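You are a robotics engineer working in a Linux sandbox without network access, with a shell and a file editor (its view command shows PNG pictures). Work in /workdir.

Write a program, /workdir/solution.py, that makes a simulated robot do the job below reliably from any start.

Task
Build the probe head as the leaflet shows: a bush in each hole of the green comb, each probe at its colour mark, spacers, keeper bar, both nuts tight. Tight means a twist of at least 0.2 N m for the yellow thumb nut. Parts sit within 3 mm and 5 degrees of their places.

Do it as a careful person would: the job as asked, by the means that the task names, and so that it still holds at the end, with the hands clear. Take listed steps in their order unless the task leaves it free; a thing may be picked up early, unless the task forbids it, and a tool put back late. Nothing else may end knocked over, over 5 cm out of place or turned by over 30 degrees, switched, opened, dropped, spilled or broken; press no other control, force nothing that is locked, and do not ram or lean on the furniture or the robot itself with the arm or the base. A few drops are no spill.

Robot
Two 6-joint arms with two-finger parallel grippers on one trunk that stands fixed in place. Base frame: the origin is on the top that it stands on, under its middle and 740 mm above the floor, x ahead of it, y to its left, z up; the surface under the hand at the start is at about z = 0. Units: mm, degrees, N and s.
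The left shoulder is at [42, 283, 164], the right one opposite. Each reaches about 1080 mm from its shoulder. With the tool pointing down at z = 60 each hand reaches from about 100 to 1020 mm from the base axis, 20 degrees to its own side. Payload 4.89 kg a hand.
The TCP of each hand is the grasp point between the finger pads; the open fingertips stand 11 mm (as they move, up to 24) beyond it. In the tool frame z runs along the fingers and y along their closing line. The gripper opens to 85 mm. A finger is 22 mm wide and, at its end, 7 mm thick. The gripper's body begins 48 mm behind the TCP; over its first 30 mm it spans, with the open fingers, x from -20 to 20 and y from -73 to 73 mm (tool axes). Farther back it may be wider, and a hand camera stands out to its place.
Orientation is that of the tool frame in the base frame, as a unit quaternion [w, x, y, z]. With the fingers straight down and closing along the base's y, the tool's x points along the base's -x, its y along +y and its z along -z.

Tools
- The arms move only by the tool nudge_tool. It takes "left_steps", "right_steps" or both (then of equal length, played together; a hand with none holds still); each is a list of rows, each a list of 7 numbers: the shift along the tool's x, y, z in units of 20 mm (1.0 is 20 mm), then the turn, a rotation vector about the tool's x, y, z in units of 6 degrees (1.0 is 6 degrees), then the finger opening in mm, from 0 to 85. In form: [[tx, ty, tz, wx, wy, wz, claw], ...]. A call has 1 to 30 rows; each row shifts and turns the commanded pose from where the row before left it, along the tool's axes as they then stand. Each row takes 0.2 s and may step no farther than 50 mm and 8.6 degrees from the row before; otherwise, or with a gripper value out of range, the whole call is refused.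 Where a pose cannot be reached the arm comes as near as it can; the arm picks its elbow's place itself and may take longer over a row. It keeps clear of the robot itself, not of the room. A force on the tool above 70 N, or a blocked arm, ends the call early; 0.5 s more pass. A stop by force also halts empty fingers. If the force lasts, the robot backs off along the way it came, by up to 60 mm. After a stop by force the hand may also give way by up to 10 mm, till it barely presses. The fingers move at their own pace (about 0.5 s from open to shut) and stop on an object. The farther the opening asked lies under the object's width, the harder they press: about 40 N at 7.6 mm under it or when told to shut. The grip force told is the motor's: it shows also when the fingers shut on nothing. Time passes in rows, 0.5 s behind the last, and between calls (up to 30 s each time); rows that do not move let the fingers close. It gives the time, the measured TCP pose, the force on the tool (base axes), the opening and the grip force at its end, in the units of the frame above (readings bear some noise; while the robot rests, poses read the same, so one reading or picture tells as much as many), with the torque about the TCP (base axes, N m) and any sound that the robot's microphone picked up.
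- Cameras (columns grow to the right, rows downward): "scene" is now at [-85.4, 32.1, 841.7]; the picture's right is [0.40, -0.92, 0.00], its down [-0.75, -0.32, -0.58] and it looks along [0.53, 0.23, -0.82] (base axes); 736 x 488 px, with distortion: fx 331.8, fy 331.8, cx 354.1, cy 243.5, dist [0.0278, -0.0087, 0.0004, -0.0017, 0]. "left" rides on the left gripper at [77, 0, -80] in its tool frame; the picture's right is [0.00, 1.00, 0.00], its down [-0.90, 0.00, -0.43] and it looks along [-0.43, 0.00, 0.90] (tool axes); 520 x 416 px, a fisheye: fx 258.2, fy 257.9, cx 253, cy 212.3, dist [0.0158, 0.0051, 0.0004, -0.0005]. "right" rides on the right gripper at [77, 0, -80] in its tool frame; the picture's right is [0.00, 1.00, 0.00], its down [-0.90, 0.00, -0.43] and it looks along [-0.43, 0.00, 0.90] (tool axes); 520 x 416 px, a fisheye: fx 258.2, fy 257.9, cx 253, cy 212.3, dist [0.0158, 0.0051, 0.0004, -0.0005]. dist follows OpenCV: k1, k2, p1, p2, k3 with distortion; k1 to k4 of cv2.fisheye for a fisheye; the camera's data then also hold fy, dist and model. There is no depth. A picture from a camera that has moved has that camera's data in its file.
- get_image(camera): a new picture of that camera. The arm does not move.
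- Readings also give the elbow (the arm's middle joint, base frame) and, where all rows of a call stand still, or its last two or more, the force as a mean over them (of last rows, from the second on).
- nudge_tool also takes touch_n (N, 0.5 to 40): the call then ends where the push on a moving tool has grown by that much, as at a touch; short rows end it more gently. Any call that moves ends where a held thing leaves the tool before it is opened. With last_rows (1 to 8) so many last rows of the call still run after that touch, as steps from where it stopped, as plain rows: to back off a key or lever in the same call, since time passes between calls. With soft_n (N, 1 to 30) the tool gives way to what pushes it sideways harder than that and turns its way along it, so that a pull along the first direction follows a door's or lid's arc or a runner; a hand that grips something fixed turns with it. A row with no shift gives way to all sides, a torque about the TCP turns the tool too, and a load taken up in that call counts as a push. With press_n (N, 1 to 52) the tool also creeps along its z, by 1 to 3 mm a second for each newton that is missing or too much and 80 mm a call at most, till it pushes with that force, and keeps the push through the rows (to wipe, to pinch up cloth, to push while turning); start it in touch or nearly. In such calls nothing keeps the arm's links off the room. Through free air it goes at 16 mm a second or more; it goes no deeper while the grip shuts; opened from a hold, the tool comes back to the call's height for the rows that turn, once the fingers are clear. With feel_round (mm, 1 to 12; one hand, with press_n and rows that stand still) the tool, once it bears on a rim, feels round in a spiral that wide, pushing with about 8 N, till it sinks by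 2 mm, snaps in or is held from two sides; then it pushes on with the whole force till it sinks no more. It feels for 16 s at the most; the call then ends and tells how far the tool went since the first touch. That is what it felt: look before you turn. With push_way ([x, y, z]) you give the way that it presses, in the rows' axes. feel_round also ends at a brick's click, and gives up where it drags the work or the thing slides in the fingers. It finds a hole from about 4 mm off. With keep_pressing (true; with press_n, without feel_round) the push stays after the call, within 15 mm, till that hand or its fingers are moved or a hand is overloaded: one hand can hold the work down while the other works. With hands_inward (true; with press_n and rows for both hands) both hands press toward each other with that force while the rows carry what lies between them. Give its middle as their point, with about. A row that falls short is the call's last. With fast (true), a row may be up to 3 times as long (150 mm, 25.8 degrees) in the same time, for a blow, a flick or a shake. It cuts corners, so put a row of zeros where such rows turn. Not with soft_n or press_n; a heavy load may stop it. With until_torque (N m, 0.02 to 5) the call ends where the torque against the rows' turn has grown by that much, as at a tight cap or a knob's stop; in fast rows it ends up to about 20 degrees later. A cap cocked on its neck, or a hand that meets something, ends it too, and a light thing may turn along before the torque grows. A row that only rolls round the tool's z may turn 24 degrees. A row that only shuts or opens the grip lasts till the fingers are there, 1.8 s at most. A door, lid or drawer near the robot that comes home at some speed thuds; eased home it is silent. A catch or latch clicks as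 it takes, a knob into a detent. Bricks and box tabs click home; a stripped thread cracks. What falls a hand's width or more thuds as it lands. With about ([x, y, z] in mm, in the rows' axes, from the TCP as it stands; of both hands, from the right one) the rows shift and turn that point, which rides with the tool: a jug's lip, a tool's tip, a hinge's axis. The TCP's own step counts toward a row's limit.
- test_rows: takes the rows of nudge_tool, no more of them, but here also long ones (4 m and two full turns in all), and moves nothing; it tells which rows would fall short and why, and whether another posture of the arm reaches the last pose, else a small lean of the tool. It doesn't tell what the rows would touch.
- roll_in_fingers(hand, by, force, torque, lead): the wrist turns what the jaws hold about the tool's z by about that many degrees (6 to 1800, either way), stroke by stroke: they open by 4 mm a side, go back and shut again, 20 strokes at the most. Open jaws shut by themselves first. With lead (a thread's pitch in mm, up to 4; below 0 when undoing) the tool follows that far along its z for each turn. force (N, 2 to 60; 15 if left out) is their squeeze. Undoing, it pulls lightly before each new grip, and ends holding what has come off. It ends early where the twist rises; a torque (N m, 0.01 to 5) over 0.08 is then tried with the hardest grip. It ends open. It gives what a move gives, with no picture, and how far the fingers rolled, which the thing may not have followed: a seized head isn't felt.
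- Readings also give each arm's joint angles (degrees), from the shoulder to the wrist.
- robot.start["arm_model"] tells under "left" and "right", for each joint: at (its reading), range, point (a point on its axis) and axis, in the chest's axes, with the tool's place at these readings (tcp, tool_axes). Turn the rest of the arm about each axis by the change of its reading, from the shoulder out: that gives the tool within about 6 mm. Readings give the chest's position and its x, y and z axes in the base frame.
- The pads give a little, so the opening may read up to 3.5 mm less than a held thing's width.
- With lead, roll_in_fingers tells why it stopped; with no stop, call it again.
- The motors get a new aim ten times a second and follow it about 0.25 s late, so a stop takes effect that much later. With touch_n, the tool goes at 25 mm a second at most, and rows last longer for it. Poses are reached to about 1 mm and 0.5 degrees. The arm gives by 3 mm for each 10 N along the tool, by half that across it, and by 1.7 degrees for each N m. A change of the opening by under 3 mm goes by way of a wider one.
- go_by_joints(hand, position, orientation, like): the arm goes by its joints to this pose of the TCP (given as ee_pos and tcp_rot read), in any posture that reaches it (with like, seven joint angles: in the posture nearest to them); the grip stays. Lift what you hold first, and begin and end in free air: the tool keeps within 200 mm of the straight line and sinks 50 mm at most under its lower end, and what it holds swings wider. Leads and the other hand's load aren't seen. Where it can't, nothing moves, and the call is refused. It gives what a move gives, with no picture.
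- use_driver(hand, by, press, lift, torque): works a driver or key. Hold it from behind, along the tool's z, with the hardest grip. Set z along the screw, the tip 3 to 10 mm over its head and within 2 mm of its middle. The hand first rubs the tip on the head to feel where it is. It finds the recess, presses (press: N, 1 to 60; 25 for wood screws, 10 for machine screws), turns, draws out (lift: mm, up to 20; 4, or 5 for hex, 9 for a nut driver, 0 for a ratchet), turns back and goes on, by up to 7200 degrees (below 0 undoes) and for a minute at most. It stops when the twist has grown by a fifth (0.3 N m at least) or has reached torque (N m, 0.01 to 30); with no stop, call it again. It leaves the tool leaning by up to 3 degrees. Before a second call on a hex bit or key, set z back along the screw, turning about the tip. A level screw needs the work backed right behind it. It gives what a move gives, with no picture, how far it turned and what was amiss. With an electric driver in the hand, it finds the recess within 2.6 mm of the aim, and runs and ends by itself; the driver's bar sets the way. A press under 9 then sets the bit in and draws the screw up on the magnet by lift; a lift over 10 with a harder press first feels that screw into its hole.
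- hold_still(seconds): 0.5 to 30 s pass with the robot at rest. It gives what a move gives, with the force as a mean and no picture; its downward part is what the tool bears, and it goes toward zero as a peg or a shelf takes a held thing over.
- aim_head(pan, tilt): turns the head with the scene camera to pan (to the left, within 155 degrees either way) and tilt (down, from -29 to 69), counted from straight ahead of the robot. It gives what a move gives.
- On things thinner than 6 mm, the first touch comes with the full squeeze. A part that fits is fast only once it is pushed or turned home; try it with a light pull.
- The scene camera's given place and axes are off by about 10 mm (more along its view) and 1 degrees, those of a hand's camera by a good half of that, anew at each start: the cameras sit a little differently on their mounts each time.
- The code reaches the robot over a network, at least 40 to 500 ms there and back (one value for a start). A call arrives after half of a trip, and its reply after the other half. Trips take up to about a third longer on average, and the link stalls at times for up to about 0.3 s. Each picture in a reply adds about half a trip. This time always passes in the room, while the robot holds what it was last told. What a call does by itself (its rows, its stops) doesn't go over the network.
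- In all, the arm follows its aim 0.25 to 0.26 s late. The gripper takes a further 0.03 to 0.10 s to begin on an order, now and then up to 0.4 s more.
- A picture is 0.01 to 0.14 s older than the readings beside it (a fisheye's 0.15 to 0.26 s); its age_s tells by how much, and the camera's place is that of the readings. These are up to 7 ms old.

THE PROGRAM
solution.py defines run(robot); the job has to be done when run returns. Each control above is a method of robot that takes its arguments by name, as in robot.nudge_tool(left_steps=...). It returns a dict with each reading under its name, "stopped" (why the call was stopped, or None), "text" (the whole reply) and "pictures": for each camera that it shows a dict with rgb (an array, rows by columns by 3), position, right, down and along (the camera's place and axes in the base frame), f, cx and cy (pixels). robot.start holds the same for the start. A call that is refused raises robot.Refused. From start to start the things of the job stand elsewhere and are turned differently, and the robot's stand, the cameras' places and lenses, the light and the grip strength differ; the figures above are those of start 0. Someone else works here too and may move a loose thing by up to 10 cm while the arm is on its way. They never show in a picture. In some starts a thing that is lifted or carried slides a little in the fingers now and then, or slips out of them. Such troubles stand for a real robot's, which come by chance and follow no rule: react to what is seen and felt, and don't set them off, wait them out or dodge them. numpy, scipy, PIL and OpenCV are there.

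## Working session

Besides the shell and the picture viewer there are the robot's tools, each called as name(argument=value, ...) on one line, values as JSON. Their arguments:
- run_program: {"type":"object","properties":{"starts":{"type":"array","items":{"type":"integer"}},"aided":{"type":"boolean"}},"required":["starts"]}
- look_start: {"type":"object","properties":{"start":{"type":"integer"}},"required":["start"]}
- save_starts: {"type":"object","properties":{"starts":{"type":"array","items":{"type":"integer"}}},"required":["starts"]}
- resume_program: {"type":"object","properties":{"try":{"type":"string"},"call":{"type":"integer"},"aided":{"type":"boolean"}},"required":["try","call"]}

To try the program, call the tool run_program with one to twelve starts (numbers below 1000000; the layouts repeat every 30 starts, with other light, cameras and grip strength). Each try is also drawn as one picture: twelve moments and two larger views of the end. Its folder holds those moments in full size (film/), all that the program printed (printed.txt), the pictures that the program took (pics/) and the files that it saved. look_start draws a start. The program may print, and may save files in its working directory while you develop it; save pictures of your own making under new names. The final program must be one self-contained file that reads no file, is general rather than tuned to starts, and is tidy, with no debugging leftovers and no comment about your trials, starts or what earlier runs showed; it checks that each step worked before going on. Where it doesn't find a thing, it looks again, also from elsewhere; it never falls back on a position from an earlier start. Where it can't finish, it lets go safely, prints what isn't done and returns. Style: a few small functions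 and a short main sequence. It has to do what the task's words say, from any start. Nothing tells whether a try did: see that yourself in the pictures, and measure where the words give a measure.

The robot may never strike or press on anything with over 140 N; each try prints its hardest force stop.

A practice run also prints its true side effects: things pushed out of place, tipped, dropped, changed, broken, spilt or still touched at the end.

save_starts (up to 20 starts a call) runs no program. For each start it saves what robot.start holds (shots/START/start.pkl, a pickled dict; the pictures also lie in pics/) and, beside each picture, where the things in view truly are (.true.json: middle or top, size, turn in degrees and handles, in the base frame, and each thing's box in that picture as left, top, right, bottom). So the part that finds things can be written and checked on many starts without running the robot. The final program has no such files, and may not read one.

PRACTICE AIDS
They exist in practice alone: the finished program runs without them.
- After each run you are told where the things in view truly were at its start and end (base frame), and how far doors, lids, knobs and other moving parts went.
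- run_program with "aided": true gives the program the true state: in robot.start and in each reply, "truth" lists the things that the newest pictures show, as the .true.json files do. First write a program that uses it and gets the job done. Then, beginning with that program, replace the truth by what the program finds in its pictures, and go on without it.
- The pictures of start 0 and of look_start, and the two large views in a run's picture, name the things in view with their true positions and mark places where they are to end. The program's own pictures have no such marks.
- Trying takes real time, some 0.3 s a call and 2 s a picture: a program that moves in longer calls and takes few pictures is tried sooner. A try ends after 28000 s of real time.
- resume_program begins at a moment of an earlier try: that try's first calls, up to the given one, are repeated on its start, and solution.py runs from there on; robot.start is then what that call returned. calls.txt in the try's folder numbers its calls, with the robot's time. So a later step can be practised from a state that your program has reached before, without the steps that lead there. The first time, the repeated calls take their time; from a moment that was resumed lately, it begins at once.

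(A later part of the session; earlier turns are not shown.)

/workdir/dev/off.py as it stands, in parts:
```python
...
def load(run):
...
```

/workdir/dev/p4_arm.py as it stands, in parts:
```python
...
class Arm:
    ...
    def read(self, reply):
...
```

```bash
cd /workdir; cat dev/tail.py dev/off.py dev/ed.py dev/only.py dev/state.py dev/exp.py dev/pr.sh; cat /tmp/t17.py /tmp/t18.py; ls -la /tmp/*.pkl /tmp/t*.py
```

```text
# ================================================================ development wrapper
import pickle as _pickle, time as _time, traceback as _tb
np.set_printoptions(precision=1, suppress=True, linewidth=200)
_LOG = []; TAG = []; SPY = [None]; STEPS = []; _EV = []
class _Spy:
    def __init__(s, robot):
        s._r = robot; s.start = robot.start; s.Refused = robot.Refused; s.n = 0; s.t = 0
        _LOG.append(('start', {}, s.strip(robot.start)))
    def strip(s, rep):
        out = dict(rep)
        if out.get('pictures'):
            out['pictures'] = {k: {**v, 'rgb': cv2.imencode('.png', v['rgb'])[1]} for k, v in out['pictures'].items()}
        return out
    def __getattr__(s, name):
        def call(**kw):
            rep = getattr(s._r, name)(**kw); s.n += 1; s.t = rep.get('time', s.t)
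            _LOG.append((name, dict(kw, tag='/'.join(TAG)), s.strip(rep)))
            known = ('time', 'left_', 'right_', 'chest', 'head pan', 'left joints', 'right joints', 'hardest press', 'stops so')
            more = ' | '.join(l for l in rep['text'].split('\n') if not l.startswith(known))
            a = kw.get('hand') or ('left' if 'left_steps' in kw else 'right')
            if name == 'test_rows' and 'fall short' in more and TAG[-1:] != ['survey']: print('   #%d test %s: %s' % (s.n, TAG[-1:], more[:150]))
            if name not in ('get_image', 'test_rows') and (more or norm(rep[a + '_force']) > 5):
                more = more.replace("the force on the tool changed by as much as was asked; the commanded pose now lies on the row's line, as far along as the tool got", 'TOUCH')
                print('   #%d %.0fs' % (s.n, s.t), TAG[-1:], name[:5], 'z %.1f' % rep[a + '_ee_pos'][2], np.array(rep[a + '_force']), more[:400])
            return rep
        return call
def dbg(*a): print('#%d %.0fs' % (SPY[0].n, SPY[0].t), *a)
def _p(t):
    if t is None: return 'None'
    return '%s%s t%.0f s%.2f' % (t.kind.name + ' ' if t.kind else '', t.pose[:3, 3], np.degrees(np.arccos(np.clip(t.pose[2, 2], -1, 1))), t.score)
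def _t(T): return '%s yaw %.0f p %.1f l %.1f' % (T[:3, 3], wrap(attitude(T)[0]), *attitude(T)[1:])
def _h(h): return 'held %s r %s s%.2f' % (h.pose[:3, 3], Rotation.from_matrix(inv(frame(turn=(0, 180, 0)))[:3, :3] @ h.pose[:3, :3]).as_rotvec(degrees=True), h.score)
def _state(job):
    b = job.bench; d = lambda t: t and (t.kind.name if t.kind else None, t.pose.copy(), t.score)
    return dict(comb=d(b.comb), parts=[d(p) for p in b.parts], racks={'probe' if k is PROBE_RACK else 'bush': d(v) for k, v in b.racks.items()},
                built=[(k.name, x) for k, x in job.built], tight=list(job.tight), surveyed=[a.name for a in job.has_surveyed], steps=[(k.name, x) for k, x in STEPS], arm=job.arm.name,
                arms={a.name: (a.mount, a.level, a.grey, d(a.held), a.opening, a.parked) for a in (job.left, job.right)})
def _trace(name, before=None, after=None):
    f = getattr(Job, name)
    def g(self, *a, **k):
        TAG.append(name); t = _time.process_time(); _EV.append((SPY[0].n, name, 'in', _state(self)))
        try:
            if before: dbg(name, before(self, *a, **k))
            r = f(self, *a, **k)
            if after: dbg(name, after(self, r, *a, **k), '(%.0f cpu)' % (_time.process_time() - t) if _time.process_time() - t > 5 else '')
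            return r
        finally: TAG.pop(); _EV.append((SPY[0].n, name, 'out', _state(self)))
    setattr(Job, name, g)
_trace('overview', None, lambda s, r: (s.arm.name, _p(s.bench.comb), round(bearing(s.bench.comb.pose[:, 0])), _p(s.bench.racks.get(PROBE_RACK))))
_trace('use'); _trace('park')
_trace('survey', None, lambda s, r, *a: ' '.join('%s%s%d(%d,%d)' % (p.kind.name[:2], '' if p.is_upright else 'T%d_' % np.degrees(np.arccos(p.pose[2, 2])), 100 * p.score, *p.middle[:2]) for p in s.bench.parts if p.kind in a[1] or not a[2:] and p.kind in (RED_PROBE, BLACK_PROBE) and SPACER in a[1]))
_trace('carry_comb', lambda s, a, b: (_t(a), _t(b)), lambda s, r, *a: (_p(s.bench.comb), round(bearing(s.bench.comb.pose[:, 0]))))
_trace('add', lambda s, k, x: '=========== %s %d' % (k.name, x))
_trace('look_closely', None, lambda s, r, p, v: 'd %s s%.2f' % ((r.pose - p.pose)[:3, 3], r.score))
_trace('pick', lambda s, g: (s.arm.name, _p(g.part), _t(g.tool)), lambda s, r, g: (_h(s.arm.held), s.arm.width))
_trace('look_at_held', None, lambda s, r: _h(s.arm.held))
_trace('aim', None, lambda s, r, *a: (_t(s.arm.pose), _p(s.bench.comb)))
_trace('put_down', lambda s, g: (len(g), g[0][:3, 3], round(g[0][2, 2], 1))); _trace('insert'); _trace('screw_down', None, lambda s, r, *a: (_t(s.arm.pose), s.tight)); _trace('screw_again', lambda s, *a: a); _trace('fetch')
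_trace('inspect', None, lambda s, r, *a: _p(r))
_rl = Job.read_leaflet
def _steps(s):
    steps = _rl(s); STEPS[:] = ONLY(s, steps) if 'ONLY' in globals() else steps
    return list(STEPS)
Job.read_leaflet = _steps
def _restore(robot):
    """Dev only: the job as it stood in an earlier try."""
    import base64, zlib
    model, st = _pickle.loads(zlib.decompress(base64.b64decode(STATE))); robot.start = dict(robot.start, arm_model=model); _LOG[0][2]['arm_model'] = model
    K = {k.name: k for k in PLACES}; job = Job(robot); b = job.bench; sh = COMB
    for k, x in st['built']: sh = sh.plus(K[k].head, x, K[k].seat); job.built.append((K[k], x))
    R = {'probe': PROBE_RACK, 'bush': BUSH_RACK}
    b.comb = Thing(sh, st['comb'][1]); b.racks = {R[k]: Thing(R[k], v[1]) for k, v in st['racks'].items()}
    b.parts = [Thing(K[k].shape, p, K[k], sc) for k, p, sc in st['parts']]
    for a in (job.left, job.right):
        a.mount, a.level, a.grey, h, a.opening, a.parked = st['arms'][a.name]; a.read(robot.start); a.held = h and Thing(K[h[0]].shape, h[1], K[h[0]])
    job.arm = getattr(job, st['arm']); job.has_surveyed = [getattr(job, n) for n in st.get('surveyed', ('left', 'right'))]
    job.tight = st.get('tight', []); STEPS[:] = [(K[k], x) for k, x in st.get('steps', ()) if (k, x) not in st['built']]
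    return job
_run = run
def run(robot):
    SPY[0] = _Spy(robot); t = _time.process_time()
    try: RESUME(_restore(SPY[0])) if 'STATE' in globals() else _run(SPY[0])
    except Exception: print(_tb.format_exc())
    finally:
        _pickle.dump(_LOG, open('log.pkl', 'wb')); _pickle.dump(_EV, open('events.pkl', 'wb'))
        dbg('cpu %.0f' % (_time.process_time() - t)); print('.' * 1900)
import pickle,time,sys,glob
for f in sorted(glob.glob('/workdir/dev/p[0-9]_*.py')): exec(compile(open(f).read(),f,'exec'))
np.set_printoptions(precision=2,suppress=True,linewidth=200)
def load(run):
    log=pickle.load(open(f'/workdir/runs/{run}/log.pkl','rb'))
    class R: start=log[0][2]
    arms={n:Arm(R,n) for n in('left','right')}; views=[]
    for i,(name,kw,rep) in enumerate(log):
        if 'left_ee_pos' in rep:
            for a in arms.values(): a.read(rep)
        if name=='get_image':
            a=arms[kw['camera']]; p=dict(rep['pictures'][a.name]); p['rgb']=cv2.imdecode(p['rgb'],1)
            v=View(p,a); v.tag=kw['tag']; v.truth=rep.get('truth'); v.rgb=p['rgb']; v.n=i; v.width=a.width; views.append(v)
    return arms,views,log
def draw(v,things=(),sc=2,box=None,mask=False,dots=True):
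    im=cv2.resize(v.rgb[...,::-1],None,fx=sc,fy=sc,interpolation=cv2.INTER_CUBIC)
    if mask: im[cv2.resize(v.open,None,fx=sc,fy=sc)<0.5,2]=160
    for t in things:
        for u in v.project(v.outline(t)[0]): cv2.circle(im,tuple(np.clip(np.round((u+.5)*sc-.5),-9999,9999).astype(int)),1 if sc>2.5 else 0,(255,0,255),-1)
    if box is not None:
        c=((v.project(np.array([box[0]],float))[0]+.5)*sc).astype(int); h=int(box[1]*sc); im=cv2.getRectSubPix(im,(2*h,2*h),(float(c[0]),float(c[1])))
    return im[::-1,::-1].copy()
def mont(ims,cols,out='/tmp/a.png',labels=None):
    ims=list(ims)
    for im,l in zip(ims,labels or []): cv2.putText(im,str(l),(3,12),0,0.42,(0,255,255),1)
    while len(ims)%cols: ims.append(np.zeros_like(ims[0]))
    cv2.imwrite(out,np.vstack([np.hstack(ims[i:i+cols]) for i in range(0,len(ims),cols)]))
def loadc(s,run='007'):
    arms,views,log=load(f'{run}_start{s}'); M=pickle.load(open('/workdir/dev/mounts.pkl','rb'))
    for n in arms:
        if (s,n) in M: arms[n].mount,arms[n].level=M[s,n]
    for v in views: v.mask()
    for a in arms.values():
        vs=[v for v in views if v.tag=='calib' and v.arm is a]
        if vs: a.grey=np.median(np.vstack([v.image[v.open==1] for v in vs]),axis=0)
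    return arms,views,log
def tcomb(truth):
    tr=[t for t in truth if 'comb' in t['name']]
    return Thing(COMB,flat(*tr[0]['centre'][:2],tr[0]['yaw'])) if tr else None

SH={"bush":BUSH,"red contact":RED_PROBE,"black contact":BLACK_PROBE,"spacer":SPACER,"nut":NUT}
def tparts(truth):
    out=[]
    for t in truth:
        k=[k for k in SH if k in t['name'] and 'comb' not in t['name'] and 'board' not in t['name']]
        if k: out.append((SH[k[0]],np.array(t['centre'],float),t['yaw'],t['tilt'],t['name']))
    return out
def at(kind,mid,yaw=0,tilt=0):
    sh=kind.shape; return Thing(sh,flat(mid[0],mid[1],yaw,mid[2])@frame(turn=(0,tilt,0))@frame((0,0,-sh.solids[:,3].max()/2)),kind)
def ortho(vs,z,x0,x1,y0,y1,sc=1.0,grid=50,origin=(0,0)):
    X,Y=np.meshgrid(np.arange(x1,x0,-1/sc),np.arange(y1,y0,-1/sc),indexing='ij'); P=np.dstack([X+origin[0],Y+origin[1],X*0+z]); tot=0;W=1e-9
    for v in vs:
        uv=v.project(P).astype(np.float32); w=(cv2.remap(v.open,uv,None,1)*unit(v.pose[:3,3]-P)[...,2].clip(0)**4)[...,None]
        tot=tot+cv2.remap(v.rgb[...,::-1].copy(),uv,None,cv2.INTER_CUBIC)*w; W=W+w
    im=(tot/W).astype(np.uint8)
    for x in range(int(np.ceil(x0/grid))*grid,int(x1),grid):
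        r=int((x1-x)*sc); im[r:r+1,::4]=(0,255,255); cv2.putText(im,str(x),(0,r),0,0.4,(0,255,255))
    for y in range(int(np.ceil(y0/grid))*grid,int(y1),grid):
        r=int((y1-y)*sc); im[::4,r:r+1]=(0,255,255); cv2.putText(im,str(y),(r,10),0,0.4,(0,255,255))
    return im
KINDS={k.name:k for k in PLACES}
class Run:
    def __init__(s,run):
        s.log=pickle.load(open(f'/workdir/runs/{run}/log.pkl','rb')); s.ev=pickle.load(open(f'/workdir/runs/{run}/events.pkl','rb'))
        class R: start=s.log[0][2]
        s.R=R; s.pics=[i for i,l in enumerate(s.log) if l[0]=='get_image']
    def state(s,n,before=False):
        if before: return [e for e in s.ev if e[0]<n][-1][3]
        return next((e for e in s.ev if e[0]>=n),s.ev[-1])[3]
    def view(s,n):
        name,kw,rep=s.log[n]; a=Arm(s.R,kw['camera']); a.mount,a.level,a.grey=s.ev[-1][3]['arms'][a.name][:3]
        a.read(next(l[2] for l in s.log[n::-1] if 'left_ee_pos' in l[2]))
        p=dict(rep['pictures'][a.name]); p['rgb']=cv2.imdecode(p['rgb'],1); v=View(p,a); v.rgb=p['rgb']; v.n=n; v.tag=kw['tag']; v.truth=rep.get('truth'); v.width=a.width
        return v
    def comb(s,n):
        st=s.state(n); sh=COMB
        for k,x in s.state(n,True)['built']: sh=sh.plus(KINDS[k].head,x,KINDS[k].seat)
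        return Thing(sh,st['comb'][1])
    def held(s,v,before=False):
        h=s.state(v.n,before)['arms'][v.arm.name][3]
        return h and Thing(KINDS[h[0]].shape,v.tool@h[1],KINDS[h[0]])
    def tagged(s,end,a=0,b=1e9): return [n for n in s.pics if s.log[n][1]['tag'].endswith(end) and a<=n<=b]
def shots(s):
    out={}
    for f in glob.glob(f'/workdir/shots/{s}/pics/*.true.json'):
        import json; d=json.load(open(f))
        for t in (d if isinstance(d,list) else d.get('things',d)): out[t['name'],tuple(t['centre'])]=t
    return list(out.values())
class Mock:
    Refused=RuntimeError
    def __init__(s,start): s.start=start; s.tests=0
    def test_rows(s,**k): s.tests+=1; return {'text':'ok'}
def rebuild(r,n,before=True):
    st=r.state(n,before) if isinstance(n,int) else n; job=Job(Mock(r.R.start)); b=job.bench; sh=COMB
    for k,x in st['built']: sh=sh.plus(KINDS[k].head,x,KINDS[k].seat); job.built.append((KINDS[k],x))
    b.comb=Thing(sh,st['comb'][1]); b.racks={(PROBE_RACK if k=='probe' else BUSH_RACK):Thing(PROBE_RACK if k=='probe' else BUSH_RACK,v[1]) for k,v in st['racks'].items()}
    b.parts=[Thing(KINDS[k].shape,p,KINDS[k],sc) for k,p,sc in st['parts']]
    rep=next(l[2] for l in r.log[n::-1] if 'left_ee_pos' in l[2])
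    for a in (job.left,job.right):
        a.mount,a.level,a.grey,h,a.opening,a.parked=st['arms'][a.name]; a.read(rep); a.held=h and Thing(KINDS[h[0]].shape,h[1],KINDS[h[0]])
    job.arm=getattr(job,st['arm']); job.has_surveyed=[job.left,job.right]; return job
def nearest_views(r,c,count,a=0,b=1e9):
    got=[]
    for n in [n for n in r.pics if a<=n<=b]:
        p=list(r.log[n][2]['pictures'].values())[0]; d=unit(c-p['position'])
        got.append((-(d@p['along'])+norm(c-p['position'])/1000,n))
    return [n for _,n in sorted(got)[:count]]
def truth_near(r,c,a=0,b=10**9):
    out=[]
    for i,l in list(enumerate(r.log))[a:b]:
        for t in l[2].get('truth') or []:
            if norm(np.array(t['centre'])-c)<15:
                k=(t['name'],tuple(t['centre']),t['yaw'],t['tilt'])
                if not out or out[-1][1]!=k: out.append((i,k))
    return out
def P(p): return '%s%d(%d,%d,%d t%d)'%(p.kind.name[:2],100*p.score,*p.middle,np.degrees(np.arccos(np.clip(p.pose[2,2],-1,1))))
def T(t): return '%s yaw %.0f p %.0f l %.0f'%(t[:3,3].round(),wrap(attitude(t)[0]),*attitude(t)[1:])
def why(b,arm,tool,opening,held=None):
    hand,hs=apply(raised(tool,2),hand_skin(round(opening))),arm.joints(tool)[0]; out=[]
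    nm=lambda t:t.kind.name if t.kind else 'comb' if t is b.comb else 'mast' if t is MAST else 'prack' if t.shape is PROBE_RACK else 'brack'
    if hand[:,2].min()<3.4: out.append('floor')
    for t in b.things:
        if t.gap(hand).min()<3.4: out.append(('hand',nm(t),hand[t.gap(hand).argmin()].round().tolist()))
        if t.gap(hs).min()<64: out.append(('housing',nm(t),int(t.gap(hs).argmin())))
        if held and t.gap(apply(tool,held.skin(20))).min()<5: out.append(('held',nm(t)))
    sh=arm.shoulder(tool); studs=apply(b.comb.pose,np.array([(x,0,160) for x in STUDS]))
    if sh.gap(studs).min()<10: out.append('shoulder-comb')
    if held and sh.gap(apply(tool,held.skin(20))).min()<10: out.append('shoulder-held')
    if arm.effort(tool)==np.inf: out.append('effort')
    return out
def rep(f,a,b,n=1):
    f='/workdir/dev/'+f; s=open(f).read(); assert s.count(a)>=1,(f,a); assert n!=1 or s.count(a)==1,(f,a,s.count(a)); open(f,'w').write(s.replace(a,b))
def between(f,a,b,new):
    f='/workdir/dev/'+f; s=open(f).read(); i=s.index(a); j=s.index(b,i) if b else len(s); open(f,'w').write(s[:i]+new+s[j:])
def ONLY(job, steps):
    return [s for s in steps if s[0] in (SPACER, BAR, NUT)]
import pickle,sys,base64,zlib
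run,n=sys.argv[1],int(sys.argv[2])
log=pickle.load(open(f'/workdir/runs/{run}/log.pkl','rb')); ev=pickle.load(open(f'/workdir/runs/{run}/events.pkl','rb'))
e=[e for e in ev if e[0]<=n][-1]; print(e[:3],log[n][0],log[n][1].get('tag'))
open('/workdir/dev/st.py','w').write('STATE = %r\n'%base64.b64encode(zlib.compress(pickle.dumps((log[0][2]['arm_model'],e[3])))))
def RESUME(job):
    arm = job.arm; r = job.robot
    def tighten(self):
        arm.held = None
        for i in range(4):
            rep = arm.read(r.roll_in_fingers(hand=arm.name, by=(360, 1080, 1800, 1800)[i], lead=1.25, torque=0.35))
            dbg(_t(arm.pose), rep['right_joint angles'], rep['right_grip_width'], rep['right_ft_torque'], rep['stopped'], sorted(set(rep) - set(r.start))); arm.look()
            if i and rep['stopped']: break
        arm.grip(NUT.width + ROOM)
    Job.tighten = tighten
    job.insert(-128); job.check(NUT, -128)
#!/bin/bash
# pr.sh run pattern
grep -v '^ *$' $1/printed.txt | grep -v '^\.\.\.\.' | sed -e 's/  */ /g' -e 's/np.float64//g' -e 's/ hand would fall short: row[ ,0-9]*//' | cut -c1-${2:-170}
exec(open('/workdir/dev/off.py').read())
run=sys.argv[1]; ns=list(map(int,sys.argv[2].split(','))); word=sys.argv[3]; half=int(sys.argv[4]) if len(sys.argv)>4 else 70
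r=Run(run); ims=[]; L=[]
for n in ns:
    v=r.view(n); h=r.held(v); c=h.middle if h else (v.tool@(0,0,20,1))[:3]
    tr=[t for t in v.truth if word in t['name'] and norm(np.array(t['centre'])-c)<40]
    print(n,T(v.tool),h and P(h),[(t['centre'],t['yaw'],t['tilt']) for t in tr])
    ims+= [draw(v,[],3,(c,half)),draw(v,[h] if h else [],3,(c,half))]; L+=[n,n]
mont(ims,4,labels=L)
exec(open('/workdir/dev/off.py').read())
import os
W={'bush':'bush','red probe':'red contact','black probe':'black contact','spacer':'spacer','nut':'nut','keeper bar':'keeper'}
data=[]
for run in sorted(glob.glob('/workdir/runs/01[1234]_*')):
    run=os.path.basename(run); r=Run(run); cur=None
    for k,e in enumerate(r.ev):
        st=e[3]; h=st['arms'][st['arm']][3]
        if e[1]=='pick' and e[2]=='out' and h: cur=dict(run=run,n=e[0],kind=h[0],pose0=h[1],arm=st['arm'],looks=[]); data.append(cur)
        if e[1]=='look_at_held' and e[2]=='out' and h and cur:
            n=e[0]; rep=r.log[n][2]
            if r.log[n][0]!='get_image': continue
            pic=rep['pictures'][st['arm']]; v=None
            axes=Rotation.from_matrix(np.transpose([pic[key] for key in ("right","down","along")]))
            tool=raised(frame(pic['position'],axes.as_rotvec(degrees=True)),r.ev[-1][3]['arms'][st['arm']][1])@inv(CAMERA)
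            kind=KINDS[h[0]]; c=(tool@h[1]@(0,0,kind.length/2,1))[:3]
            tr=[t for t in rep['truth'] if W[h[0]] in t['name'] and 'board' not in t['name'] and norm(np.array(t['centre'])-c)<25]
            tr=min(tr,key=lambda t:norm(np.array(t['centre'])-c)) if tr else None
            cur['looks'].append(dict(n=n,tool=tool,est=h[1],score=h[2],truth=tr))
pickle.dump(data,open('/tmp/held.pkl','wb'))
def tl(p): return np.degrees(np.arccos(np.clip(abs(p[2,2]),0,1)))
tot=collections=__import__('collections').Counter()
for d in data:
    kind=KINDS[d['kind']]; rows=[]; flag=False
    for l in d['looks']:
        if not l['truth']: continue
        tt=l['truth']['tilt']; tt=min(tt,180-tt); p0=l['tool']@d['pose0']; p1=l['tool']@l['est']; R=l['tool'][:3,:3].T
        e0=R@(np.array(l['truth']['centre'])-(p0@(0,0,kind.length/2,1))[:3]); e1=R@(np.array(l['truth']['centre'])-(p1@(0,0,kind.length/2,1))[:3])
        rows.append('#%d t%d/%d/%d d(%.0f,%.0f)/(%.0f,%.0f) s%.2f'%(l['n'],tt,tl(p0),tl(p1),e0[0],e0[2],e1[0],e1[2],l['score']))
        flag|=abs(tt-tl(p0))>3 or abs(tt-tl(p1))>3 or norm(e0[[0,2]])>2.8 or norm(e1[[0,2]])>2.8
    tot[d['kind']]+=1
    if flag: print(d['run'],d['kind'],'|',' | '.join(rows[:1]+rows[1:][-1:]))
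print(tot)
-rw-r--r-- 1 agent agent     28211 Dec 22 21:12 /tmp/c0.pkl
-rw-r--r-- 1 agent agent     18922 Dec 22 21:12 /tmp/c16.pkl
-rw-r--r-- 1 agent agent      7075 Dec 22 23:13 /tmp/ds_011_start16.pkl
-rw-r--r-- 1 agent agent     16691 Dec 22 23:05 /tmp/ds_012_start1.pkl
-rw-r--r-- 1 agent agent     13125 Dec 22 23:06 /tmp/ds_012_start10.pkl
-rw-r--r-- 1 agent agent     10164 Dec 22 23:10 /tmp/ds_012_start11.pkl
-rw-r--r-- 1 agent agent      7457 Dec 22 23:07 /tmp/ds_012_start12.pkl
-rw-r--r-- 1 agent agent      5342 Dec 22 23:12 /tmp/ds_012_start15.pkl
-rw-r--r-- 1 agent agent      6439 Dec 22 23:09 /tmp/ds_012_start19.pkl
-rw-r--r-- 1 agent agent      8696 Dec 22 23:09 /tmp/ds_012_start2.pkl
-rw-r--r-- 1 agent agent      3879 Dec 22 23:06 /tmp/ds_012_start5.pkl
-rw-r--r-- 1 agent agent      8731 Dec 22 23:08 /tmp/ds_012_start6.pkl
-rw-r--r-- 1 agent agent      9143 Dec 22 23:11 /tmp/ds_012_start9.pkl
-rw-r--r-- 1 agent agent    221408 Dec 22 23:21 /tmp/feat.pkl
-rw-r--r-- 1 agent agent   1173792 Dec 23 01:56 /tmp/held.pkl
-rw-r--r-- 1 agent agent    548182 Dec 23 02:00 /tmp/held0.pkl
-rw-r--r-- 1 agent agent    549312 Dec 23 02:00 /tmp/held1.pkl
-rw-r--r-- 1 agent agent 438106631 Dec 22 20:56 /tmp/probes.pkl
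-rw-r--r-- 1 agent agent     34297 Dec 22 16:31 /tmp/rows.pkl
-rw-r--r-- 1 agent agent      2033 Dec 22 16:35 /tmp/t.py
-rw-r--r-- 1 agent agent      1059 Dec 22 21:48 /tmp/t1.py
-rw-r--r-- 1 agent agent      1202 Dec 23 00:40 /tmp/t10.py
-rw-r--r-- 1 agent agent       628 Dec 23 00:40 /tmp/t11.py
-rw-r--r-- 1 agent agent      1047 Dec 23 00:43 /tmp/t12.py
-rw-r--r-- 1 agent agent       804 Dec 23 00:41 /tmp/t13.py
-rw-r--r-- 1 agent agent       545 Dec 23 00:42 /tmp/t14.py
-rw-r--r-- 1 agent agent      1195 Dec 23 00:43 /tmp/t15.py
-rw-r--r-- 1 agent agent      1454 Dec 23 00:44 /tmp/t16.py
-rw-r--r-- 1 agent agent       548 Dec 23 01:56 /tmp/t17.py
-rw-r--r-- 1 agent agent      2182 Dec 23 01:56 /tmp/t18.py
-rw-r--r-- 1 agent agent       675 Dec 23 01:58 /tmp/t19.py
-rw-r--r-- 1 agent agent      1161 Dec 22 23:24 /tmp/t2.py
-rw-r--r-- 1 agent agent      1131 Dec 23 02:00 /tmp/t20.py
-rw-r--r-- 1 agent agent       876 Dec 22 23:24 /tmp/t3.py
-rw-r--r-- 1 agent agent      1130 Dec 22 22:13 /tmp/t4.py
-rw-r--r-- 1 agent agent      2523 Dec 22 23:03 /tmp/t5.py
-rw-r--r-- 1 agent agent       691 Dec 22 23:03 /tmp/t6.py
-rw-r--r-- 1 agent agent      1023 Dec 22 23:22 /tmp/t7.py
-rw-r--r-- 1 agent agent       737 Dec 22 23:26 /tmp/t8.py
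-rw-r--r-- 1 agent agent       793 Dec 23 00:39 /tmp/t9.py
```

```bash
cd /workdir; cat /tmp/t19.py /tmp/t20.py /tmp/t11.py /tmp/t16.py; export OMP_NUM_THREADS=1; python - <<'E'
exec(open('/workdir/dev/off.py').read())
D=pickle.load(open('/tmp/held0.pkl','rb'))+pickle.load(open('/tmp/held1.pkl','rb'))
print(len(D)); d=D[5]; print({k:(v if k!='looks' else len(v)) for k,v in d.items()}); print(d['looks'][0])
import collections; print(collections.Counter(d['kind'] for d in D), sum(len(d['looks']) for d in D))
E
```

```text
exec(open('/workdir/dev/off.py').read())
import os
S={}
for run in sorted(glob.glob('/workdir/runs/01[234]_*')):
    run=os.path.basename(run); r=Run(run); s=int(run.split('start')[1])%30
    for l in r.log:
        for t in l[2].get('truth') or []:
            if 'nut' in t['name'] and t['centre'][2]<30: S.setdefault(s,{}).setdefault((round(t['centre'][0]/12),round(t['centre'][1]/12)),(run[:3],t['centre'],t['tilt']))
    for e in r.ev:
        if e[1]=='survey' and e[2]=='out':
            ps=[p for p in e[3]['parts'] if p[0]=='nut']
            if ps: print(run,[P(Thing(NUT.shape,p[1],NUT,p[2])) for p in ps]); break
for s in sorted(S): print(s,list(S[s].values()))
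exec(open('/workdir/dev/off.py').read())
# cache: reference view + later views of every hold
data=pickle.load(open('/tmp/held.pkl','rb')); part=int(sys.argv[1]); out=[]; r=None
def light(v):
    v.arm=copy.copy(v.arm); v.arm.robot=None; v.truth=None
    return dict(told=v.told,level=v.arm.level,mount=v.arm.mount,n=v.n)
runs=sorted({d['run'] for d in data if d['run'][:3] in ('012','013','014')})[part::2]
for run in runs:
    r=Run(run)
    for d in [d for d in data if d['run']==run and d['looks']]:
        kind=KINDS[d['kind']]; ns=[n for n in r.pics if n<d['n']][-2:]; vs=[r.view(n) for n in ns]
        k=next(i for i in range(d['n'],0,-1) if r.log[i][0]=='nudge_tool' and r.log[i][1][d['arm']+'_steps'][-1][-1]>0)
        a=copy.copy(vs[0].arm); a.read(r.log[k][2]); pose=a.pose@d['pose0']
        seated=pose[2,2]>.99 and (kind.shape is PROBE or kind is BUSH and 9<pose[2,3]<12 or pose[2,3]>20 and kind is not BAR)
        p=fit_loose(Thing(kind.head if seated else kind.shape,pose,kind),vs)
        out.append(dict(d,ref=ns[-1],part=p.pose,seated=seated,score=p.score))
pickle.dump(out,open(f'/tmp/held{part}.pkl','wb'))
exec(open('/workdir/dev/off.py').read())
import os
for run in sorted(glob.glob('/workdir/runs/01[123]_*')):
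    run=os.path.basename(run); r=Run(run)
    for i,(name,kw,rep) in enumerate(r.log):
        t=rep.get('text','')
        if 'leant' in t and not (run=='013_start1' and i>166):
            a=kw.get('hand') or ('left' if 'left_steps' in kw else 'right'); arm=Arm(r.R,a); arm.read(rep)
            print(run,i,kw['tag'],a,T(arm.pose),rep[a+'_joint angles'],rep[a+'_elbow'],[l for l in t.split('\n') if 'leant' in l or 'hardest press' in l])
    print(run,[l for l in r.log[-1][2]['text'].split('\n') if 'hardest' in l])
exec(open('/workdir/dev/off.py').read())
import os
# re-plan every fetch of non-upright parts and of the bar with the present planner
for run in sorted(glob.glob('/workdir/runs/01[23]_*')):
    run=os.path.basename(run); r=Run(run); seen=set()
    for k,e in enumerate(r.ev):
        if e[1]=='fetch' and e[2]=='in':
            st=e[3]; nxt=r.ev[k+1][3]
            gone=[p for p in st['parts'] if not any(np.allclose(p[1],q[1]) for q in nxt['parts'])]
            if not gone: continue
            kind=KINDS[gone[0][0]]; part=Thing(kind.shape,gone[0][1],kind)
            key=(kind.name,tuple((part.middle/20).round()))
            if part.is_upright and kind is not BAR or key in seen: continue
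            seen.add(key)
            job=rebuild(r,e[0],False); job=rebuild(r,e[0]+1,True); b=job.bench; b.parts=[p for p in b.parts if norm(p.middle-part.middle)>2]
            x=[s for s in st['steps'] if s not in st['built']][0][1]; seat=b.comb.pose@flat(x,0,0,kind.seat); arm=getattr(job,st['arm']); arm.held=None
            arm.pose=tool_pose((300,arm.side*200,250),arm.heading(np.array([300,arm.side*200])))
            t=time.time(); pl=b.plan(arm,part,seat,True)
            pp=pl and next(b.placings(arm,pl[0].held(pl[0].tool),pl[1],pl[0].opening,pl[1] is seat))
            print(run,P(part),arm.name,pl and (T(pl[0].tool),'seat' if pl[1] is seat else 'rest %.0f'%pl[1][2,2],T(pp),round(arm.joints(pp)[2])),'%.1fs'%(time.time()-t),flush=True)
569
{'run': '012_start1', 'n': 176, 'kind': 'bush', 'pose0': array([[ 0.05, -0.  , -1.  , 34.32],
       [ 0.  ,  1.  , -0.  ,  0.  ],
       [ 1.  ,  0.  ,  0.05, 17.43],
       [ 0.  ,  0.  ,  0.  ,  1.  ]]), 'arm': 'left', 'looks': 1, 'ref': 173, 'part': array([[  0.12,  -0.67,   0.74, 411.46],
       [  0.1 ,   0.75,   0.66, 525.73],
       [ -0.99,  -0.  ,   0.15,   7.41],
       [  0.  ,   0.  ,   0.  ,   1.  ]]), 'seated': np.False_, 'score': np.float64(0.6620003536402139)}
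{'n': 181, 'tool': array([[  0.7 ,   0.71,  -0.14, 308.65],
       [  0.69,  -0.71,  -0.13, 679.32],
       [ -0.19,  -0.  ,  -0.98,  74.13],
       [  0.  ,   0.  ,   0.  ,   1.  ]]), 'est': array([[-0.05, -0.  , -1.  , 33.97],
       [-0.  ,  1.  , -0.  ,  0.21],
       [ 1.  ,  0.  , -0.05, 20.68],
       [ 0.  ,  0.  ,  0.  ,  1.  ]]), 'score': np.float64(0.551120298671715), 'truth': {'name': 'insulating bush', 'centre': [318.0, 687.0, 52.0], 'size': [24.0, 24.0, 38.0], 'yaw': -14.0, 'tilt': 76, 'foot_top_z': [32.0, 72.0]}}
Counter({'bush': 217, 'red probe': 93, 'black probe': 93, 'nut': 74, 'spacer': 65, 'keeper bar': 27}) 1683
```

```bash
cd /workdir; export OMP_NUM_THREADS=1; python /tmp/t18.py 2>&1 | cut -c1-170 | grep -v '^011' | head -120; sed -i 's/01\[123\]_/014_/' /tmp/t11.py; python /tmp/t11.py | cut -c1-300
```

```text
012_start1 bush | #181 t76/81/75 d(1,1)/(1,-0) s0.55
012_start11 bush | #173 t6/0/5 d(-1,-1)/(1,-0) s0.47 | #178 t2/5/0 d(-1,-1)/(1,-1) s0.48
012_start11 red probe | #351 t0/0/0 d(-1,-1)/(-1,-0) s0.32 | #361 t0/0/0 d(-1,0)/(-1,1) s0.35
012_start12 red probe | #262 t0/0/0 d(1,0)/(1,0) s0.45 | #269 t6/5/0 d(1,-1)/(-1,-0) s0.37
012_start12 red probe | #289 t0/0/0 d(0,0)/(0,0) s0.36 | #299 t0/0/6 d(0,0)/(-1,1) s0.39
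012_start12 red probe | #321 t1/0/0 d(-0,-0)/(-0,-1) s0.35 | #331 t1/0/5 d(1,0)/(-1,0) s0.40
012_start12 black probe | #352 t1/0/0 d(0,-0)/(0,-0) s0.29 | #362 t1/0/0 d(1,0)/(1,-0) s0.33
012_start12 black probe | #380 t0/0/0 d(1,-1)/(1,-1) s0.34 | #389 t6/6/0 d(0,-1)/(-1,-1) s0.30
012_start12 black probe | #410 t0/0/0 d(0,-1)/(0,-1) s0.29 | #420 t6/6/6 d(-0,-1)/(1,-1) s0.47
012_start12 spacer | #529 t1/0/0 d(-0,10)/(-5,6) s0.32 | #534 t1/0/0 d(0,10)/(-5,6) s0.30
012_start12 nut | #586 t1/0/0 d(-0,1)/(-0,1) s0.45 | #590 t5/5/0 d(-0,1)/(-1,1) s0.44
012_start15 bush | #52 t1/0/0 d(2,1)/(2,-1) s0.59 | #54 t1/0/0 d(3,1)/(3,-1) s0.64
012_start15 bush | #100 t1/0/0 d(2,-0)/(2,-1) s0.61 | #104 t2/0/0 d(3,-0)/(3,-1) s0.59
012_start15 bush | #124 t0/0/0 d(3,0)/(3,-1) s0.54 | #130 t0/0/0 d(3,1)/(3,-1) s0.61
012_start15 bush | #150 t0/0/0 d(3,1)/(3,-1) s0.53 | #154 t0/0/0 d(3,1)/(3,-1) s0.56
012_start15 bush | #173 t1/0/0 d(2,-1)/(2,-1) s0.47 | #179 t1/0/0 d(3,-1)/(3,-1) s0.48
012_start15 red probe | #288 t1/0/0 d(2,0)/(2,-0) s0.43 | #295 t6/5/0 d(1,0)/(-0,-0) s0.37
012_start15 black probe | #364 t0/0/0 d(1,-0)/(1,-0) s0.39 | #371 t6/6/0 d(1,-0)/(-0,-1) s0.31
012_start15 keeper bar | #453 t0/0/0 d(2,1)/(1,1) s0.81 | #481 t1/0/1 d(1,0)/(0,1) s0.91
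012_start15 nut | #589 t10/0/6 d(2,-0)/(2,-1) s0.63
012_start2 red probe | #283 t1/0/0 d(1,-1)/(1,-1) s0.41 | #293 t0/0/0 d(1,-0)/(0,-1) s0.44
012_start6 bush | #210 t2/0/6 d(-1,-0)/(-1,-0) s0.63 | #229 t19/5/0 d(-2,-5)/(-2,-6) s0.63
012_start6 red probe | #308 t0/0/0 d(-1,-0)/(-1,0) s0.28 | #317 t6/6/6 d(-1,0)/(-0,1) s0.29
012_start9 black probe | #359 t0/0/5 d(-1,0)/(1,1) s0.45 | #384 t8/23/11 d(1,-5)/(1,-1) s0.42
012_start9 nut | #644 t0/0/0 d(2,-1)/(2,-2) s0.69 | #646 t0/0/0 d(2,-1)/(2,-2) s0.73
012_start9 nut | #672 t37/0/0 d(-1,-3)/(-0,-2) s0.46
013_start1 bush | #53 t1/0/0 d(-2,1)/(-2,2) s0.59 | #57 t1/0/0 d(-2,1)/(-2,2) s0.60
013_start10 bush | #79 t1/0/0 d(-1,1)/(-1,2) s0.55 | #81 t1/0/0 d(-2,1)/(-2,2) s0.58
013_start10 red probe | #292 t0/0/0 d(0,0)/(0,-0) s0.46 | #304 t0/0/0 d(1,-0)/(1,-1) s0.42
013_start13 bush | #87 t1/0/0 d(-1,0)/(-0,1) s0.62 | #89 t1/0/0 d(-2,-2)/(-1,1) s0.60
013_start14 bush | #226 t6/0/0 d(2,0)/(3,-0) s0.45 | #251 t1/23/0 d(6,-3)/(2,-2) s0.44
013_start14 red probe | #360 t0/0/0 d(-0,-1)/(-0,-0) s0.42 | #372 t0/0/0 d(-1,-0)/(-1,1) s0.40
013_start14 black probe | #437 t0/0/0 d(-1,-0)/(0,0) s0.44 | #449 t6/6/6 d(-1,-0)/(-1,1) s0.47
013_start15 bush | #52 t0/0/0 d(3,1)/(3,-1) s0.59 | #56 t0/0/0 d(3,1)/(3,-1) s0.66
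013_start15 bush | #99 t1/0/0 d(2,1)/(2,0) s0.55 | #113 t0/5/0 d(4,-3)/(3,-2) s0.58
013_start15 bush | #133 t1/0/0 d(3,0)/(3,-1) s0.48 | #137 t1/0/0 d(3,0)/(3,-1) s0.58
013_start15 bush | #156 t0/0/0 d(2,0)/(2,-1) s0.49 | #160 t0/0/0 d(3,-0)/(3,-2) s0.57
013_start15 black probe | #350 t1/0/0 d(2,-1)/(2,-1) s0.43 | #359 t6/6/0 d(2,-1)/(0,-2) s0.32
013_start15 keeper bar | #490 t2/0/0 d(2,1)/(1,1) s0.81 | #506 t1/2/0 d(2,0)/(1,0) s0.85
013_start15 nut | #634 t11/0/5 d(3,-0)/(2,-0) s0.66
013_start17 black probe | #359 t1/0/6 d(3,-1)/(3,-1) s0.39 | #371 t1/0/0 d(3,-0)/(1,-1) s0.37
013_start18 black probe | #332 t1/0/0 d(-1,-0)/(-1,-0) s0.41 | #339 t6/5/0 d(-1,-0)/(0,1) s0.42
013_start18 black probe | #359 t1/0/0 d(-2,-0)/(-1,1) s0.40 | #368 t6/5/0 d(-2,0)/(-0,1) s0.40
013_start18 keeper bar | #444 t0/0/0 d(0,4)/(0,1) s0.59 | #460 t0/0/0 d(1,4)/(1,0) s0.88
013_start18 nut | #593 t0/0/6 d(-0,0)/(0,0) s0.70
013_start3 black probe | #344 t0/0/0 d(1,0)/(1,0) s0.36 | #375 t4/18/0 d(3,-3)/(1,-2) s0.45
013_start5 bush | #166 t2/0/5 d(2,-4)/(1,-2) s0.53 | #170 t4/6/0 d(2,-4)/(2,-2) s0.49
013_start6 bush | #87 t1/0/11 d(-1,-0)/(3,2) s0.52 | #112 t10/12/0 d(-0,-5)/(6,-2) s0.57
013_start6 bush | #267 t0/0/5 d(-0,0)/(-1,-1) s0.56 | #274 t6/6/0 d(0,0)/(-1,-1) s0.76
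013_start6 red probe | #329 t1/0/0 d(-0,-0)/(-0,0) s0.33 | #341 t1/0/0 d(-1,-1)/(-0,-0) s0.34
013_start6 red probe | #360 t1/0/0 d(-1,9)/(-4,7) s0.31 | #373 t6/5/11 d(-1,8)/(-3,6) s0.36
013_start6 red probe | #394 t0/0/0 d(-0,-1)/(-0,-0) s0.34 | #406 t0/0/0 d(-0,2)/(-0,2) s0.33
013_start6 black probe | #472 t0/0/0 d(-1,-0)/(-1,-0) s0.41 | #484 t0/0/0 d(-0,-0)/(-0,-0) s0.37
013_start8 bush | #105 t0/0/0 d(-2,1)/(-2,2) s0.56 | #109 t0/0/0 d(-1,1)/(-1,2) s0.59
013_start8 red probe | #285 t1/0/0 d(1,0)/(1,-0) s0.34 | #298 t5/5/5 d(1,0)/(0,0) s0.45
013_start8 red probe | #318 t0/0/0 d(0,-1)/(0,-1) s0.33 | #330 t0/0/0 d(-1,-0)/(-0,-0) s0.36
014_start1 bush | #153 t21/0/12 d(5,9)/(1,5) s0.59 | #160 t2/18/0 d(5,9)/(0,3) s0.71
014_start1 bush | #209 t1/0/5 d(1,1)/(-0,-0) s0.71 | #216 t6/6/0 d(1,0)/(-0,-1) s0.79
014_start1 red probe | #280 t1/0/0 d(-0,6)/(-2,4) s0.34 | #284 t1/0/0 d(0,6)/(-2,4) s0.32
014_start1 black probe | #347 t0/0/0 d(-0,1)/(-0,1) s0.36 | #359 t0/0/0 d(-0,1)/(-1,0) s0.40
014_start1 black probe | #379 t1/0/5 d(0,4)/(-0,3) s0.37 | #384 t5/5/0 d(-1,4)/(-1,3) s0.34
014_start1 keeper bar | #520 t4/0/0 d(1,1)/(0,1) s0.75 | #528 t4/0/0 d(1,1)/(1,0) s0.81
014_start30 black probe | #344 t0/0/0 d(-1,0)/(-1,0) s0.33 | #356 t0/0/0 d(-2,0)/(-1,1) s0.36
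014_start32 black probe | #327 t0/0/0 d(-1,0)/(-1,0) s0.34 | #337 t0/0/0 d(-2,0)/(-1,1) s0.40
014_start32 black probe | #377 t0/0/0 d(-1,-0)/(-1,0) s0.48 | #387 t0/0/0 d(-0,-0)/(0,-0) s0.39
014_start37 black probe | #351 t0/0/0 d(1,0)/(1,-0) s0.43 | #363 t0/0/0 d(2,-0)/(2,-1) s0.38
014_start37 nut | #637 t0/0/6 d(2,0)/(1,0) s0.66
014_start39 bush | #237 t0/0/0 d(2,-3)/(3,-1) s0.66 | #241 t0/0/0 d(1,-3)/(2,-2) s0.57
014_start39 spacer | #443 t0/0/6 d(-0,5)/(-3,4) s0.37 | #448 t6/5/0 d(-1,5)/(-3,4) s0.33
014_start41 bush | #87 t1/0/0 d(-2,-0)/(-2,1) s0.53 | #89 t0/0/0 d(-2,0)/(-2,2) s0.56
014_start41 bush | #110 t2/0/0 d(-2,0)/(-2,1) s0.54 | #114 t2/0/0 d(-3,1)/(-2,1) s0.53
014_start41 bush | #181 t6/0/5 d(-3,-0)/(-1,1) s0.50 | #187 t1/6/0 d(-3,-1)/(-1,0) s0.53
014_start41 red probe | #296 t0/0/0 d(-1,-1)/(-1,-1) s0.37 | #306 t0/0/0 d(-1,-1)/(-1,-1) s0.41
014_start42 keeper bar | #569 t1/0/0 d(-2,-1)/(-0,0) s0.74 | #608 t0/0/0 d(-2,-2)/(-0,-0) s0.77
014_start45 red probe | #226 t0/0/0 d(1,0)/(1,0) s0.35 | #235 t6/6/0 d(2,-0)/(-0,-1) s0.42
014_start45 black probe | #299 t1/0/0 d(2,1)/(2,0) s0.16 | #306 t6/6/0 d(2,-0)/(0,-0) s0.28
014_start45 black probe | #349 t0/0/0 d(1,0)/(1,0) s0.17 | #361 t18/18/0 d(1,-0)/(-3,0) s0.23
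014_start46 bush | #179 t1/0/6 d(0,0)/(-1,-1) s0.60 | #196 t24/6/0 d(2,-8)/(-1,-10) s0.65
014_start46 bush | #331 t2/0/12 d(-1,-1)/(-1,-3) s0.65 | #348 t9/18/0 d(2,1)/(-0,-2) s0.72
014_start48 black probe | #298 t0/0/5 d(-1,0)/(1,1) s0.39 | #308 t0/0/0 d(-1,0)/(0,1) s0.37
014_start48 black probe | #327 t0/0/0 d(-1,-1)/(-1,-1) s0.37 | #337 t6/5/0 d(-1,-1)/(1,0) s0.43
014_start48 black probe | #356 t0/0/0 d(-1,-1)/(-1,-1) s0.38 | #368 t0/0/0 d(-1,-0)/(0,1) s0.36
014_start49 bush | #169 t79/81/75 d(1,-0)/(1,-2) s0.49
014_start49 red probe | #309 t0/0/0 d(-0,-0)/(-0,-1) s0.36 | #324 t0/0/0 d(-0,-1)/(0,-0) s0.38
014_start49 black probe | #387 t1/0/0 d(-0,-1)/(-0,-1) s0.35 | #397 t0/0/0 d(1,-1)/(1,-1) s0.42
014_start6 bush | #202 t1/0/11 d(-0,-0)/(3,2) s0.67 | #209 t12/12/0 d(-0,1)/(3,3) s0.76
014_start6 black probe | #355 t0/0/0 d(0,-1)/(0,-0) s0.41 | #367 t0/0/0 d(0,-0)/(0,0) s0.35
Counter({'bush': 279, 'red probe': 111, 'black probe': 105, 'nut': 83, 'spacer': 77, 'keeper bar': 34})
014_start1 []
014_start30 []
014_start32 530 add/insert right [ 142. -110.  142.] yaw 50 p -0 l 0 [50.3, -22.1, 0.0, 138.4, 116.1, 89.8, 0.7] [-48.1, -541.4, 558.4] ['the right forearm leant on something, up to 46 N', 'hardest press of base, trunk or arm so far: 33 N']
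014_start32 532 add/insert right [141. -99. 145.] yaw 50 p -1 l 0 [51.8, -20.0, 0.0, 136.4, 115.7, 89.9, 2.2] [-34.9, -531.1, 561.3] ['the right forearm leant on something, up to 66 N', 'hardest press of base, trunk or arm so far: 62 N']
014_start32 534 add/put_down right [142. -87. 169.] yaw 50 p -1 l 0 [53.0, -19.4, 0.0, 132.2, 111.6, 89.9, 3.5] [-31.1, -527.2, 564.5] ['the right forearm leant on something, up to 67 N', 'hardest press of base, trunk or arm so far: 62 N']
014_start32 ['hardest press of base, trunk or arm so far: 62 N']
014_start37 []
014_start39 []
014_start41 []
014_start42 []
014_start45 []
014_start46 []
014_start48 []
014_start49 []
014_start6 []
```

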